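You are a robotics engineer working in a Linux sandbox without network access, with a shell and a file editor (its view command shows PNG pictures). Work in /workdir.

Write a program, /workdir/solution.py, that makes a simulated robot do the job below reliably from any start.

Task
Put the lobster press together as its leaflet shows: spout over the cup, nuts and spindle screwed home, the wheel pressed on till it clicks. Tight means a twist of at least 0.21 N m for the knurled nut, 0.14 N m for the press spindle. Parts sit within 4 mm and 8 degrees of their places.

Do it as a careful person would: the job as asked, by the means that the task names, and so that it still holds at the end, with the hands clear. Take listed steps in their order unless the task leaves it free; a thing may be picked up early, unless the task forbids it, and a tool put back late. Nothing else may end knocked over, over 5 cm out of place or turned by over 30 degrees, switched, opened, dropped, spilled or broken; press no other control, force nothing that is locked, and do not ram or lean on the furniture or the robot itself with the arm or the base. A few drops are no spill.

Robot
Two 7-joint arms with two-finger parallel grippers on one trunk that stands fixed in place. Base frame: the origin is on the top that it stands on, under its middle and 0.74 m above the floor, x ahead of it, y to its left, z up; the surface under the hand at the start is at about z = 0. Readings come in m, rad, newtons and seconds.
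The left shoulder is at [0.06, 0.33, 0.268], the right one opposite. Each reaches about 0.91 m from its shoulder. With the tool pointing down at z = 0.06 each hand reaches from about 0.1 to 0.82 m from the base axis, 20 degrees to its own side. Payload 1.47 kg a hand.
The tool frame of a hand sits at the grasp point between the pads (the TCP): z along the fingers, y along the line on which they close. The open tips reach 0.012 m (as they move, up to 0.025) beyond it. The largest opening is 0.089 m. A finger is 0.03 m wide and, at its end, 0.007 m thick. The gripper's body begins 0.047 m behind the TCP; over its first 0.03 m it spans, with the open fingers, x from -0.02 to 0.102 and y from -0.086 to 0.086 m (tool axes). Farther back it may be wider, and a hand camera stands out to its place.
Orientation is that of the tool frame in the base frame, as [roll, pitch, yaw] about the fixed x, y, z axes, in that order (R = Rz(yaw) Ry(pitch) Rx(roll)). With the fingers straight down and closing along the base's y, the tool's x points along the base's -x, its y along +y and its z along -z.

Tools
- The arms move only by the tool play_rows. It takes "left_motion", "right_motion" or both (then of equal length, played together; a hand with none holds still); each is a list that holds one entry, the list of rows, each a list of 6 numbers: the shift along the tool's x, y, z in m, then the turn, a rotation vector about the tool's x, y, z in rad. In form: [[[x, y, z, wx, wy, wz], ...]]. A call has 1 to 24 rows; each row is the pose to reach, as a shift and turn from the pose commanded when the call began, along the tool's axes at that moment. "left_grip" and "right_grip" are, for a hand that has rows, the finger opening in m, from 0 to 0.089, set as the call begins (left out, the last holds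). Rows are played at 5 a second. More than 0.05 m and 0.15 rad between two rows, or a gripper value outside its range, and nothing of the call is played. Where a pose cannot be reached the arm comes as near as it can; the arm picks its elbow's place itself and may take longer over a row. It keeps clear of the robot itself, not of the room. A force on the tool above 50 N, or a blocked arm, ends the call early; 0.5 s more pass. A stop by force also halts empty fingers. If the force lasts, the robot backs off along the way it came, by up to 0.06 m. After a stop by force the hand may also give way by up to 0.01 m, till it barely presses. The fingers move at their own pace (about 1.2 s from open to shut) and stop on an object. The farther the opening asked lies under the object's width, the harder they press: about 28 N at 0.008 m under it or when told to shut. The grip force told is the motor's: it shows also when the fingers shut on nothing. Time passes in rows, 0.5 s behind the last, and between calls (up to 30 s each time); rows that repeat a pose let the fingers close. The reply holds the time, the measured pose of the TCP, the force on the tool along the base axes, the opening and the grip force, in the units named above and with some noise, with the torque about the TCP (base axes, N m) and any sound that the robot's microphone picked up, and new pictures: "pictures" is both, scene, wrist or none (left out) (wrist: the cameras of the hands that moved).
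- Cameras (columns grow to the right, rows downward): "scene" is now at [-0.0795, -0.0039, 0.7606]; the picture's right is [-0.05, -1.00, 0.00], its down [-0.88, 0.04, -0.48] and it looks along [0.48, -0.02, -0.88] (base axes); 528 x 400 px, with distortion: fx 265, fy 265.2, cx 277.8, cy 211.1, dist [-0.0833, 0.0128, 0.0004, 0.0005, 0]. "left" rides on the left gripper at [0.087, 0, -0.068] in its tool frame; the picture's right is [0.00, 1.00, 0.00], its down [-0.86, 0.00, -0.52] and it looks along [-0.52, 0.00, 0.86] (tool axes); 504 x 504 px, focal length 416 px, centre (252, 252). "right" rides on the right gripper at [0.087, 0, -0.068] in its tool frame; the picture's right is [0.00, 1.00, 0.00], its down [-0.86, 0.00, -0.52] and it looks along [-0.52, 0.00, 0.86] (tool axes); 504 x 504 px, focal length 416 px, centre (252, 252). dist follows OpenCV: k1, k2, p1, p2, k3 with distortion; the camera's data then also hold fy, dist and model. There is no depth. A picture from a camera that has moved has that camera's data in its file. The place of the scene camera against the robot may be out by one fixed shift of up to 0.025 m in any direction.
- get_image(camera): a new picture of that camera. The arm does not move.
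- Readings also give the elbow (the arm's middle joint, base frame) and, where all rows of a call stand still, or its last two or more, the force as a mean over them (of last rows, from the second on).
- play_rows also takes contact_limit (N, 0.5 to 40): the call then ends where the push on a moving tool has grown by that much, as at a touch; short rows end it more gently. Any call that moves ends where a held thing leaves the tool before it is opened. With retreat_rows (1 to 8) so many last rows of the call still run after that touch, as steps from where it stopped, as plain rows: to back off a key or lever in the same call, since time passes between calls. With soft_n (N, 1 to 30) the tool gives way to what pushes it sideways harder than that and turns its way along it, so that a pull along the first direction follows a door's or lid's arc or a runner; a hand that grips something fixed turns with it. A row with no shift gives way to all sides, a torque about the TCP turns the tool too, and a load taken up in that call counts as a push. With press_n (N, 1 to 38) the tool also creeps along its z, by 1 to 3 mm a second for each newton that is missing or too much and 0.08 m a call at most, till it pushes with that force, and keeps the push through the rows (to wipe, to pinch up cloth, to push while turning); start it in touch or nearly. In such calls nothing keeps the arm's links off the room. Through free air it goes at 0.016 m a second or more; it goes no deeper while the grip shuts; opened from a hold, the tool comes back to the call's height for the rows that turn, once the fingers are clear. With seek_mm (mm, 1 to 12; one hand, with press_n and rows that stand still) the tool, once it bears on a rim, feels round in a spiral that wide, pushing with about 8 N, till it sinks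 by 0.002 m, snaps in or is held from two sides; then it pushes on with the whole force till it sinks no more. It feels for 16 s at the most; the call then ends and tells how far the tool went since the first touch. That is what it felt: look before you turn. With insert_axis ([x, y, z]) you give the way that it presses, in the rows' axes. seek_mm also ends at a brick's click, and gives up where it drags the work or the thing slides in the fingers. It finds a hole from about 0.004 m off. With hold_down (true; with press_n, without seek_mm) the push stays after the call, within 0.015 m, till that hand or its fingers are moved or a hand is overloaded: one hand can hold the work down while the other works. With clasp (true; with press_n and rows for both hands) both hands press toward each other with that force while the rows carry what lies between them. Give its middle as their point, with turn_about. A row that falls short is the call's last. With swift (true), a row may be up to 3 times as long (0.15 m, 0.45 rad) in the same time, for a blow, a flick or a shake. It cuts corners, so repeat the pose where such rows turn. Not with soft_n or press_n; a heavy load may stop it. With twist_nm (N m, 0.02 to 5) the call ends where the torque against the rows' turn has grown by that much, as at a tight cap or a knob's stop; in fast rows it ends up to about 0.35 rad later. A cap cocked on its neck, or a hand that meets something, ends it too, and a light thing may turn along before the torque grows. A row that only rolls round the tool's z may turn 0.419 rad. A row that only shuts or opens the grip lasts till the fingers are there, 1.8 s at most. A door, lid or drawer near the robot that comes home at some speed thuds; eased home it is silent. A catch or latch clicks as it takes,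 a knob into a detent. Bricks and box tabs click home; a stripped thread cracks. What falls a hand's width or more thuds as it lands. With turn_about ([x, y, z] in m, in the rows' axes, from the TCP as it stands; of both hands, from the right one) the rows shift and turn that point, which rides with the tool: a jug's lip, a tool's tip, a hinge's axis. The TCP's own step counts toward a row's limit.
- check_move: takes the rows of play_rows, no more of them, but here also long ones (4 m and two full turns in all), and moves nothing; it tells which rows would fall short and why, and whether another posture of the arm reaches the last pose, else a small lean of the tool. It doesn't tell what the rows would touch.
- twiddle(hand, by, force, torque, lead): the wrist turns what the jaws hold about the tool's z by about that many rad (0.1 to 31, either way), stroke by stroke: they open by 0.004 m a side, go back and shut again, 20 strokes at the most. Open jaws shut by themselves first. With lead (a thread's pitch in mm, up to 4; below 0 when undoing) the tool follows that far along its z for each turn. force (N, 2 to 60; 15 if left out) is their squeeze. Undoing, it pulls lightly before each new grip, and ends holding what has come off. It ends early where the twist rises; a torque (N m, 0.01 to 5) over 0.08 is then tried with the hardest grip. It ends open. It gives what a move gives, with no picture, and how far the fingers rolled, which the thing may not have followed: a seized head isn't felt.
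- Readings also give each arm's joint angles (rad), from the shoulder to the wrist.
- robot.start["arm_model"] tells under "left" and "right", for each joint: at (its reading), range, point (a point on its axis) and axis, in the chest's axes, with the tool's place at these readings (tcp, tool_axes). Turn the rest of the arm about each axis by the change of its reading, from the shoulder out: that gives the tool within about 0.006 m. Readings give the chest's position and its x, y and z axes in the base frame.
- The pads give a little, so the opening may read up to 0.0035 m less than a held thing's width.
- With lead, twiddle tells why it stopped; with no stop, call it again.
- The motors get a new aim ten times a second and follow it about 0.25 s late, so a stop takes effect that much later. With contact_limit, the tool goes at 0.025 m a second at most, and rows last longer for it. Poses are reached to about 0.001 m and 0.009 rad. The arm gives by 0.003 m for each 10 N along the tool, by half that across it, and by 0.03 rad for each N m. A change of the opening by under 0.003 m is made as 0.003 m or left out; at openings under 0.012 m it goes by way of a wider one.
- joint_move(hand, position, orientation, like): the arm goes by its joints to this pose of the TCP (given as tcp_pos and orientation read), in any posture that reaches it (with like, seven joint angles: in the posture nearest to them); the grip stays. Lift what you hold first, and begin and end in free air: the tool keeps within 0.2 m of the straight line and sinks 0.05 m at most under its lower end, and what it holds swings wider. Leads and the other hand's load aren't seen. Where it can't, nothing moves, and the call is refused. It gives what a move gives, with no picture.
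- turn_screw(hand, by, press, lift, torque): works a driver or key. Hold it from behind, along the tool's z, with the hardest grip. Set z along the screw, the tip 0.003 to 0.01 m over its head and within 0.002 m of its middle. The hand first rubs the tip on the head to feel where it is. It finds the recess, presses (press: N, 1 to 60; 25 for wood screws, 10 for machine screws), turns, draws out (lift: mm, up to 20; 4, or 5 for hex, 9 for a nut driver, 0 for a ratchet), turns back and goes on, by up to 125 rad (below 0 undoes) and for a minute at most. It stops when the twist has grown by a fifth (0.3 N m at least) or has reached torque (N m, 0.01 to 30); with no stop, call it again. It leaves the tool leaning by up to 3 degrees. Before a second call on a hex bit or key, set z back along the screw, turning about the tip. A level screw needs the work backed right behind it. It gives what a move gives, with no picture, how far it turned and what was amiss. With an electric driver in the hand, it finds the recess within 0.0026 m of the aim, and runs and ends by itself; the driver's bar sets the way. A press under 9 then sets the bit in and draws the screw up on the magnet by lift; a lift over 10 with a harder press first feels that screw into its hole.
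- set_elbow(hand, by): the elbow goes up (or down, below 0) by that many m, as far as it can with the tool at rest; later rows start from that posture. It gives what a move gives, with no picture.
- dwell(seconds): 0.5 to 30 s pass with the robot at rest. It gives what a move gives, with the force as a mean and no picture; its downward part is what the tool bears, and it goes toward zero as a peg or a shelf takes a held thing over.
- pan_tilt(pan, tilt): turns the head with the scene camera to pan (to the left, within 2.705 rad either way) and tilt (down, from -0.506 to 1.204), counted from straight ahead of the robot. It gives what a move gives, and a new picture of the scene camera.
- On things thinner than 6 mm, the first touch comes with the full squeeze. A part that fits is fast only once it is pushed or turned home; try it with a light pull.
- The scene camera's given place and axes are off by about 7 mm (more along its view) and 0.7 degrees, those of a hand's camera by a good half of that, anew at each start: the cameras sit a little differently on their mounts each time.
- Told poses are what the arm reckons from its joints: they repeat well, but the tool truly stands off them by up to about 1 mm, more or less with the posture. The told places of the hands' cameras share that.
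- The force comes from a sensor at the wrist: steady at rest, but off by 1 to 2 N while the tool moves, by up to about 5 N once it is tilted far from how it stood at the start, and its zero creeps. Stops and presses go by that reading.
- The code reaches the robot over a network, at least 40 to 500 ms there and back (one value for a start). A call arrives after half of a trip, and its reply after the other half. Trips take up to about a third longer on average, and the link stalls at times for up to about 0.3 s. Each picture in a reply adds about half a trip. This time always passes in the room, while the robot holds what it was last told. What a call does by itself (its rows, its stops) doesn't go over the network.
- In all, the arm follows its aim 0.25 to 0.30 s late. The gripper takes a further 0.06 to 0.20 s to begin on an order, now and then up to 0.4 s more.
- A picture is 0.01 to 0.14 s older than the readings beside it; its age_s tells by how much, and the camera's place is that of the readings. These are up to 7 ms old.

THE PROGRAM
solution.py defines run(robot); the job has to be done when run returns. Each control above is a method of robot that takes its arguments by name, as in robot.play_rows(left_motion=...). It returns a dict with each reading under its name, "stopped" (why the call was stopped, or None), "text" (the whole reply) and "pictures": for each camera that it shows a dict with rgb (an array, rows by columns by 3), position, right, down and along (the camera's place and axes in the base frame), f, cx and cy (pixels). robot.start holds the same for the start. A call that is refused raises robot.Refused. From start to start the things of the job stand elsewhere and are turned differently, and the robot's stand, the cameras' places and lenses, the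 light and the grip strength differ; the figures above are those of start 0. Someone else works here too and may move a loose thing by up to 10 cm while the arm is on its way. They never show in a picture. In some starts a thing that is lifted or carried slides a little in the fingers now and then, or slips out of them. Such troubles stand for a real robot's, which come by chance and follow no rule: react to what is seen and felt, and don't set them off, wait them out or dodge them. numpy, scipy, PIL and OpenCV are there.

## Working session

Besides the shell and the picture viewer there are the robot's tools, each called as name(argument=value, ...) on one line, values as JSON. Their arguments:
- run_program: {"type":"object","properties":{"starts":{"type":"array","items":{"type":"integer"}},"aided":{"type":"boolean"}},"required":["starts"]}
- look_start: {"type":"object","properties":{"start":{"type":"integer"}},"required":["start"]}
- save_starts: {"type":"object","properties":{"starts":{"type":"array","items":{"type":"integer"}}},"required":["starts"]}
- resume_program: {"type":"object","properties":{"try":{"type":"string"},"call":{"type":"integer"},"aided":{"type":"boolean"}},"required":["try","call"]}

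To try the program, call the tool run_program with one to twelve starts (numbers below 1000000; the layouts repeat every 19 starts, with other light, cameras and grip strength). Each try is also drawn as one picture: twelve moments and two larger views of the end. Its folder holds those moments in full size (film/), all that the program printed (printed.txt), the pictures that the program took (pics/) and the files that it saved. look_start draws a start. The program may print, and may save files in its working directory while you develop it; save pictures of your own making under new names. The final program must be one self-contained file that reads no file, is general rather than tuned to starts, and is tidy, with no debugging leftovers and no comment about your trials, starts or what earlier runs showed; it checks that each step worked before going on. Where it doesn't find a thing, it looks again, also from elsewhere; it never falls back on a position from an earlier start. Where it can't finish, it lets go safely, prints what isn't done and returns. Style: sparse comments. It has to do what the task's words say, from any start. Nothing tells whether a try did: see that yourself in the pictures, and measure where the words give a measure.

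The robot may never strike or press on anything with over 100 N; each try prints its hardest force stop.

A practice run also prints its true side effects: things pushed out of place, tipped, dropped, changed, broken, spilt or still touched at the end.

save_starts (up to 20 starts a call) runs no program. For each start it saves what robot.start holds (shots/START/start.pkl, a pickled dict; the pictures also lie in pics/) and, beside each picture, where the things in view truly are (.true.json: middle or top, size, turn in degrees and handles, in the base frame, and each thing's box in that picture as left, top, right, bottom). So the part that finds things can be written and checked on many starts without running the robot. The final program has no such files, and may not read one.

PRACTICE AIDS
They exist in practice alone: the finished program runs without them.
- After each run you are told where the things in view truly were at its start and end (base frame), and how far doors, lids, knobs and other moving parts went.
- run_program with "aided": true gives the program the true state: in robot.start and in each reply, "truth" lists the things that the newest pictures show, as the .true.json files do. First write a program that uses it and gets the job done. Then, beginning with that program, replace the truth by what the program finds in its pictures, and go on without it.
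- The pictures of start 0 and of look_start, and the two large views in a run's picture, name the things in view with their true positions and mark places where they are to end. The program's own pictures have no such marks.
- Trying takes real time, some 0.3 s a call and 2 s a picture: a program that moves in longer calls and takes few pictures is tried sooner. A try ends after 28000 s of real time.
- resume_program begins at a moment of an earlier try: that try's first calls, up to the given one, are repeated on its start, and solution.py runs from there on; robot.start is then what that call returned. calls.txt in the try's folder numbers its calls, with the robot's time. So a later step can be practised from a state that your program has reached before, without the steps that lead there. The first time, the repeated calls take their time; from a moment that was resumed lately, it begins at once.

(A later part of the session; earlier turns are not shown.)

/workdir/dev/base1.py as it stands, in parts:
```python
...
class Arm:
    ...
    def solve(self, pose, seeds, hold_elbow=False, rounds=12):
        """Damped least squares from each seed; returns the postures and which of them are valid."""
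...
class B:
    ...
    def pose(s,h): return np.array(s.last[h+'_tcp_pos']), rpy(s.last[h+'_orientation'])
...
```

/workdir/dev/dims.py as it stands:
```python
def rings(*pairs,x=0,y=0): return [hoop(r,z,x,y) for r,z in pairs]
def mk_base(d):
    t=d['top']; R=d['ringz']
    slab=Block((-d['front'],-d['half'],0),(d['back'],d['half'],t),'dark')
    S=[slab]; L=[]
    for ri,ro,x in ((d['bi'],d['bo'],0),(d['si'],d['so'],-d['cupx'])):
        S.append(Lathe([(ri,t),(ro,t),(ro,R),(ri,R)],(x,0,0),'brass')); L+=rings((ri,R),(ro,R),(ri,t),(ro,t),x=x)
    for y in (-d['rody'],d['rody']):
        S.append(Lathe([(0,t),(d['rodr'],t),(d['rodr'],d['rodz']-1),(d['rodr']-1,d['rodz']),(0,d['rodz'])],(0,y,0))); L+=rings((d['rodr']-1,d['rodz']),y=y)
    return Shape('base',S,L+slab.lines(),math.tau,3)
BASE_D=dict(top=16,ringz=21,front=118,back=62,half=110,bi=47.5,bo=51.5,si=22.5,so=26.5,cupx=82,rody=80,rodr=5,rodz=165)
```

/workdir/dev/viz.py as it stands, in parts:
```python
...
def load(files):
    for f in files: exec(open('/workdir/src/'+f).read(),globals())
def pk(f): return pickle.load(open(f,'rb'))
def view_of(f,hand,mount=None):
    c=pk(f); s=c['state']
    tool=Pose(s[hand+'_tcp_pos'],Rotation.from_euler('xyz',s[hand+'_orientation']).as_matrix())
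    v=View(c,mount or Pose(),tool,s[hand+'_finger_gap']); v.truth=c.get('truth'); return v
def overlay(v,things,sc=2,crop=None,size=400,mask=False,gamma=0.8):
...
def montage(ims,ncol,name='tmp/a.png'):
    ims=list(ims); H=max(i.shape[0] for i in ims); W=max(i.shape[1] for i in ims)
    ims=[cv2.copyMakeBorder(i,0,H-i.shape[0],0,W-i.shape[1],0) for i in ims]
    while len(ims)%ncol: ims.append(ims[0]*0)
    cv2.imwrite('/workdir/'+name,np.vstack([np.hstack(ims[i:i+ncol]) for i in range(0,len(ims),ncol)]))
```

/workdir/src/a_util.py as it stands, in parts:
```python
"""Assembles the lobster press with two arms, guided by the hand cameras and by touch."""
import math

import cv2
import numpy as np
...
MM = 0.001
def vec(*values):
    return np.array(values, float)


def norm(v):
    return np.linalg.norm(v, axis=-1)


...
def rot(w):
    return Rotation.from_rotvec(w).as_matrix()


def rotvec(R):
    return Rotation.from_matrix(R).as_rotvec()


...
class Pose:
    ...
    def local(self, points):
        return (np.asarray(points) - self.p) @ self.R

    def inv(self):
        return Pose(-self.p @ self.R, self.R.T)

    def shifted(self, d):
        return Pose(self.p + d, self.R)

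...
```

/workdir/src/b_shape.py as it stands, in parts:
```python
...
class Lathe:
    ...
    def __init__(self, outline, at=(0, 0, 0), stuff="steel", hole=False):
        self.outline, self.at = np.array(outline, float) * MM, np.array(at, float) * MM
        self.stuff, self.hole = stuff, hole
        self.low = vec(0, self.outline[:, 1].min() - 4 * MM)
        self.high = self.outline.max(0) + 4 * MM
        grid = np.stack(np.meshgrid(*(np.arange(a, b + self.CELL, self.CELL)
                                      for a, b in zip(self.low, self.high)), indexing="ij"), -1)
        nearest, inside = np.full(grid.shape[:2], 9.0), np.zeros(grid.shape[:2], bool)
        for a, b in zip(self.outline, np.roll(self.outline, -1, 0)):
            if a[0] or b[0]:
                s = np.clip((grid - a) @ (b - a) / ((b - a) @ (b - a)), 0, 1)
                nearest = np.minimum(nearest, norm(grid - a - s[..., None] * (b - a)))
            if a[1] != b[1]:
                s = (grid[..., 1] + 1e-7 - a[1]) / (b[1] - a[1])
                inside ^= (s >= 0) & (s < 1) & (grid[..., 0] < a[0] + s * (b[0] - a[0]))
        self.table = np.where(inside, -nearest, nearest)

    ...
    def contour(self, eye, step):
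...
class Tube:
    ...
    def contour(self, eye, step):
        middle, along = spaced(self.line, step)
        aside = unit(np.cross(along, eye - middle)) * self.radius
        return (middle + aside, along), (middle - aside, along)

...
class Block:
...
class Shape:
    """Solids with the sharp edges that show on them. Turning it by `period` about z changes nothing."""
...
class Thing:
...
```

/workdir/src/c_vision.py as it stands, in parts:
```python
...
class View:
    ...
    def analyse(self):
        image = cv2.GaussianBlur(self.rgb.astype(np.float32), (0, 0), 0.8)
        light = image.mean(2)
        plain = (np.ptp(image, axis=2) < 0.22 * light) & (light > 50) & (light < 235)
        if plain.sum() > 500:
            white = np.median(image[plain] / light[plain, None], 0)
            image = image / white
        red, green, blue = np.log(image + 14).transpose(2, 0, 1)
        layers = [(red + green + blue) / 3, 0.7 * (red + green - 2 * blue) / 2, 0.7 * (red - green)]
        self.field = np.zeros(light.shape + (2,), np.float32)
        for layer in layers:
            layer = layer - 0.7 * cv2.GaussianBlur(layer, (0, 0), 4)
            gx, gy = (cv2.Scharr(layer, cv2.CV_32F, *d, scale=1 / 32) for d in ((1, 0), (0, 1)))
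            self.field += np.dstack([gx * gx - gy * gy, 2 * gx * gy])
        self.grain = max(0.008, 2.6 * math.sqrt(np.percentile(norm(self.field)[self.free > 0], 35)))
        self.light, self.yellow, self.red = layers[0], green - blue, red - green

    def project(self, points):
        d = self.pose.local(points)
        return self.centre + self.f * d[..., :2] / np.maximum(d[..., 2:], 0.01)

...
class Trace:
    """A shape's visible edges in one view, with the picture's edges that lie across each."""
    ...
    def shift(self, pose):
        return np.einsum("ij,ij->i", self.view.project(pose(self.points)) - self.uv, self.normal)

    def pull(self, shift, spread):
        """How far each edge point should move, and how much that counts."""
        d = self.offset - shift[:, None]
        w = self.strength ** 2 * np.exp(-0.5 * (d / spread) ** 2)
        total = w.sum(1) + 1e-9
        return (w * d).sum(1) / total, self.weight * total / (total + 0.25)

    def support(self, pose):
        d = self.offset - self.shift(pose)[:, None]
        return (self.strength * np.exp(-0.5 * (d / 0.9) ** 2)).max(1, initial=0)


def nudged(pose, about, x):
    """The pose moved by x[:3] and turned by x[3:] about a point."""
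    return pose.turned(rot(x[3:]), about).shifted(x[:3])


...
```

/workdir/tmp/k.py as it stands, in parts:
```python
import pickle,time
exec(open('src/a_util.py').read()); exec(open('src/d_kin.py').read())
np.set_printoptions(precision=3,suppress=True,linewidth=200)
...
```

View /workdir/tmp/a.png

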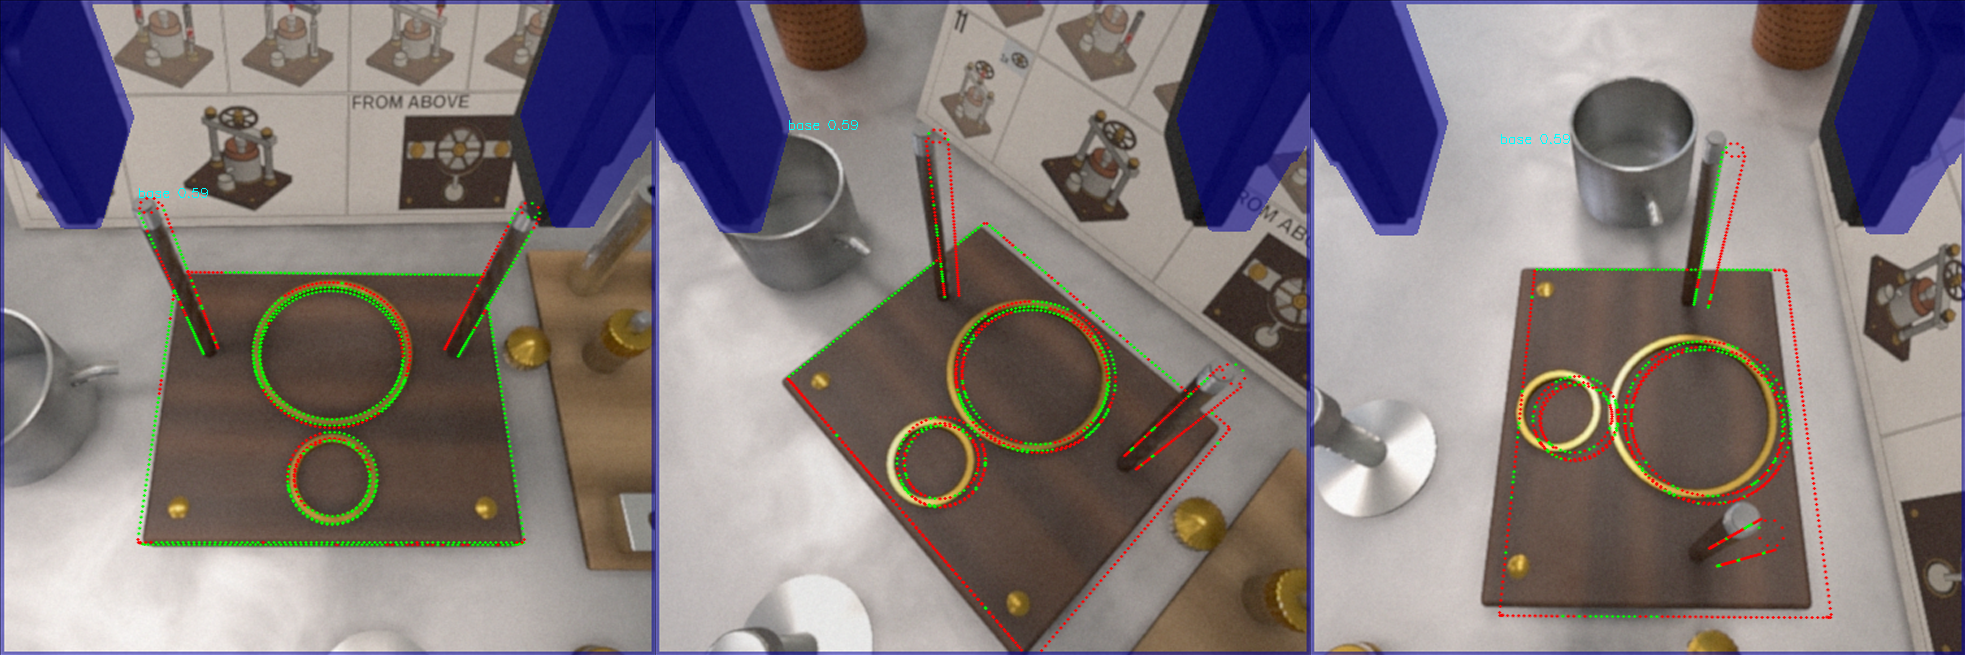

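```bash
cd /workdir; python3 - <<'E'
s=open('src/b_shape.py').read()
s=s.replace('''        self.high = self.outline.max(0) + 4 * MM
        grid =''','''        self.high = self.outline.max(0) + 4 * MM

    @cached_property
    def table(self):
        grid =''').replace("self.table = np.where(inside, -nearest, nearest)","return np.where(inside, -nearest, nearest)")
open('src/b_shape.py','w').write(s)
s=open('src/a_util.py').read()
s=s.replace("import math\n","import math\nfrom functools import cached_property\n")
open('src/a_util.py','w').write(s)
E
cat > dev/joint.py <<'E'
def alledges(shape,eye):
    pieces=shape.creases+[p for s in shape.solids for p in s.contour(eye,shape.step)]
    return np.vstack([p[0] for p in pieces])
def joint(mk,dims,free,obs,spreads,mount_loose=0.0,dim_loose=2.0,verbose=True):
    """obs: list of dict(views,pose,loose); all views share one mount correction if mount_loose"""
    dims=dict(dims); d0=dict(dims); nd=len(free); m=np.zeros(6); ml=vec(.005,.005,.005,.01,.01,.01)*max(mount_loose,1e-6)
    X=[np.zeros(6) for o in obs]; cam0={id(v):v.pose for o in obs for v in o['views']}
    N=nd+6+6*len(obs)
    def pose_of(i,x): return nudged(obs[i]['pose'],obs[i]['pose'].p,x*obs[i]['loose'])
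    def cam(v,m): return cam0[id(v)]@Pose((m*ml)[:3],rot((m*ml)[3:]))
    for sp in spreads:
        sh=mk(dims); alts=[(mk({**dims,k:dims[k]+0.003}),0.003) for k in free]
        rows=[]
        for i,o in enumerate(obs):
            P=pose_of(i,X[i])
            for v in o['views']:
                v.pose=cam(v,m); tr=Trace(v,sh,P,math.ceil(2.2*sp+1))
                if not len(tr.uv): continue
                eye=P.local(v.pose.p); A=alledges(sh,eye)
                idx=np.array([norm(A-p).argmin() for p in tr.points]); J=np.zeros((len(idx),N)); pts=tr.points
                for k,(a,e) in enumerate(alts):
                    B=alledges(a,eye)
                    if B.shape!=A.shape: e=-0.003; B=alledges(mk({**dims,free[k]:dims[free[k]]+e}),eye)
                    if B.shape==A.shape: tr.points=B[idx]; J[:,k]=tr.shift(P)/e
                tr.points=pts
                for k,e in enumerate(np.eye(6)):
                    v.pose=cam(v,m+0.01*e); J[:,nd+k]=tr.shift(P)/0.01; v.pose=cam(v,m)
                    J[:,nd+6+6*i+k]=tr.shift(pose_of(i,X[i]+0.01*e))/0.01
                rows.append((tr,J))
        cur=np.r_[[dims[k]-d0[k] for k in free],m,np.concatenate(X)]; W=np.r_[np.ones(nd)/dim_loose**2,np.ones(N-nd)]
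        dx=np.zeros(N)
        for it in range(4):
            H=np.diag(W); g=-W*(cur+dx)
            for tr,J in rows:
                d,w=tr.pull(J@dx,sp); w=w*0.25/sp**2; H=H+(J.T*w)@J; g=g+J.T@(w*d)
            dx+=np.linalg.solve(H,g)
        for k,n in enumerate(free): dims[n]+=dx[k]
        m=m+dx[nd:nd+6]; X=[x+dx[nd+6+6*i:nd+12+6*i] for i,x in enumerate(X)]
    sd=np.sqrt(np.diag(np.linalg.inv(H))); sh=mk(dims); out=[]
    for i,o in enumerate(obs):
        P=pose_of(i,X[i])
        for v in o['views']: v.pose=cam(v,m)
        T=[Trace(v,sh,P,3) for v in o['views']]
        out.append(Thing(sh,P,sum(t.weight@t.support(P) for t in T)/(2+sum(t.weight.sum() for t in T))))
    if verbose:
        print(sh.name,', '.join(f'{k}={dims[k]:.2f}({sd[j]:.2f})' for j,k in enumerate(free)))
        if mount_loose: print('mount',(m*ml).round(4),(sd[nd:nd+6]*ml).round(4))
        print(' ',[(t.pose.p.round(4).tolist(),round(t.score,2)) for t in out])
    return dims,out,Pose((m*ml)[:3],rot((m*ml)[3:]))
E
cat > tmp/c1.py <<'E'
exec(open('dev/viz.py').read()); load(['a_util.py','b_shape.py','c_vision.py']); exec(open('dev/dims.py').read()); exec(open('dev/joint.py').read())
V=[view_of(f'runs/007_start4/{n}.pkl','right') for n in ['baseR0','baseR1','baseR2','baseR3','baseR4','nut_own','ram_top','foot_top']]
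D=dict(BASE_D,cupx=79,front=113,back=58,half=112,bi=46,bo=50,si=21.5,so=25.5,top=16,ringz=22)
d,th,M=joint(mk_base,D,list(D),[dict(views=V,pose=Pose([0.385,-0.04,0]),loose=vec(.01,.01,1e-5,1e-5,1e-5,.01))],[8,6,5,4,3,3,2,2,1.5,1.2,1,1,0.8,0.8],1,3)
print(th[0].pose.yaw); pickle.dump(M,open('tmp/mountR4.pkl','wb'))
montage([overlay(v,th,1.3) for v in V[:6]],3)
E
python3 tmp/c1.py
```

```text
base top=14.74(0.28), ringz=15.05(0.29), front=116.47(0.08), back=60.85(0.10), half=106.54(0.07), bi=48.73(0.05), bo=48.74(0.05), si=21.43(0.07), so=21.42(0.07), cupx=80.13(0.08), rody=79.21(0.08), rodr=4.39(0.04), rodz=165.54(0.40)
mount [-0.0019 -0.0001 -0.0037  0.0071 -0.0023 -0.006 ] [0.0002 0.0002 0.0003 0.0006 0.0005 0.0004]
  [([0.3847, -0.0463, 0.0], np.float64(0.7))]
-0.0010826477442679565
```

View /workdir/tmp/a.png

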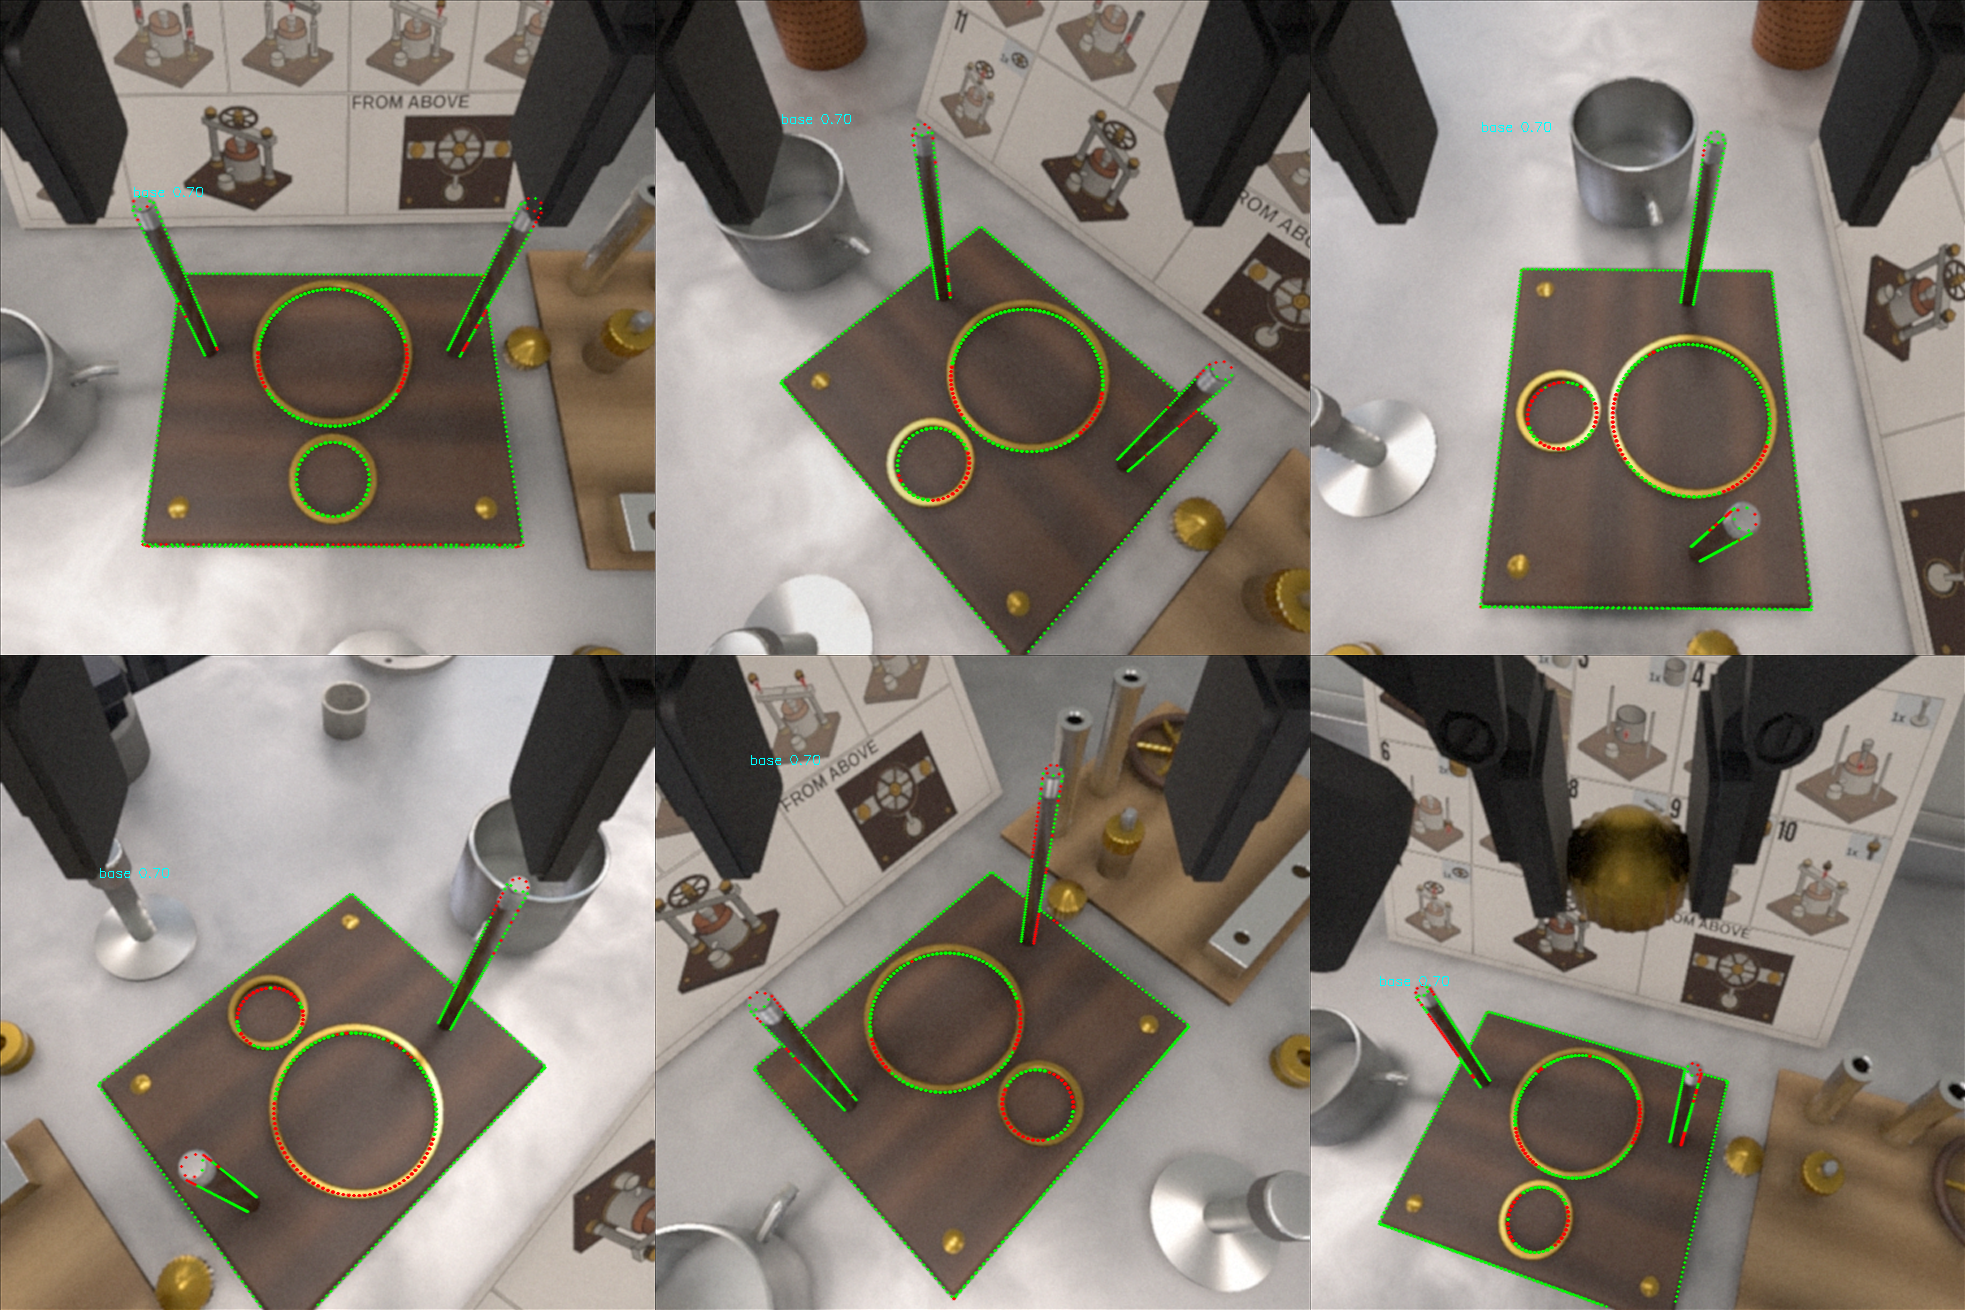

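```bash
cd /workdir; python3 - <<'E'
s=open('src/c_vision.py').read()
old=s[s.index("        red, green, blue = np.log(image + 14)"):s.index("    def project(self, points):")]
new='''        red, green, blue = image.transpose(2, 0, 1)
        self.field = np.zeros(light.shape + (2,), np.float32)
        for layer in (light, 0.5 * (red + green) - blue, red - green):
            layer = layer - 0.7 * cv2.GaussianBlur(layer, (0, 0), 4)
            gx, gy = (cv2.Scharr(layer, cv2.CV_32F, *d, scale=1 / 32) for d in ((1, 0), (0, 1)))
            self.field += np.dstack([gx * gx - gy * gy, 2 * gx * gy])
        self.field /= (cv2.GaussianBlur(light, (0, 0), 10)[..., None] + 60) ** 2
        self.grain = max(0.006, 2.6 * math.sqrt(np.percentile(norm(self.field)[self.free > 0], 35)))
        self.light, self.yellow, self.red = light, np.log((green + 8) / (blue + 8)), np.log((red + 8) / (green + 8))

'''
s=s.replace(old,new); open('src/c_vision.py','w').write(s)
E
cat > tmp/c1.py <<'E'
exec(open('dev/viz.py').read()); load(['a_util.py','b_shape.py','c_vision.py']); exec(open('dev/dims.py').read()); exec(open('dev/joint.py').read())
M0=pk('tmp/mountR4.pkl')
V=[view_of(f'runs/007_start4/{n}.pkl','right',M0) for n in ['baseR0','baseR1','baseR2','baseR3','baseR4','nut_own','ram_top','foot_top']]
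D=dict(BASE_D,cupx=80,front=116,back=61,half=106.5,bi=47,bo=51,si=22,so=26,top=16,ringz=22,rody=79.5,rodr=4.9,rodz=165)
d,th,M=joint(mk_base,D,list(D),[dict(views=V,pose=Pose([0.3847,-0.0463,0]),loose=vec(.01,.01,1e-5,1e-5,1e-5,.01))],[1.5,1.5,1.2,1.2,1,1,1,0.8,0.8,0.8,0.8,0.8],1,3)
M=M0@M; print(M.p,rotvec(M.R),[v.grain for v in V])
print(th[0].pose.yaw); pickle.dump(M,open('tmp/mountR4b.pkl','wb'))
ims=[]
for v in V[1:4]:
  for c,r in (((-.08,0,.02),30),((0,.08,.155),15),((0,-.08,.155),15),((-.11,.1,.01),25)):
    box=Thing(Shape('b',[Block((-r,-r,-r/2),(r,r,r/2))],[]),th[0].pose.shifted(c)); ims.append(overlay(v,th,crop=box,size=330))
montage(ims,6)
E
python3 tmp/c1.py
```

```text
base top=15.95(0.29), ringz=22.84(0.29), front=117.28(0.09), back=60.77(0.10), half=106.98(0.07), bi=47.09(0.06), bo=50.85(0.06), si=21.44(0.07), so=25.09(0.06), cupx=81.70(0.09), rody=79.89(0.08), rodr=4.68(0.04), rodz=165.33(0.38)
mount [-0.0003 -0.0014 -0.0015 -0.0041  0.0011 -0.0008] [0.0002 0.0002 0.0003 0.0006 0.0005 0.0004]
  [([0.3851, -0.0462, 0.0], np.float64(0.8))]
[-0.00215582 -0.00149451 -0.00519163] [ 0.00299202 -0.00126685 -0.00678506] [0.015333079975891138, 0.015483095930916369, 0.012626283816132032, 0.012164378288606415, 0.015991112220983622, 0.018795513257146818, 0.012786032998421735, 0.012509970427279282]
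0.0004054312653204233
```

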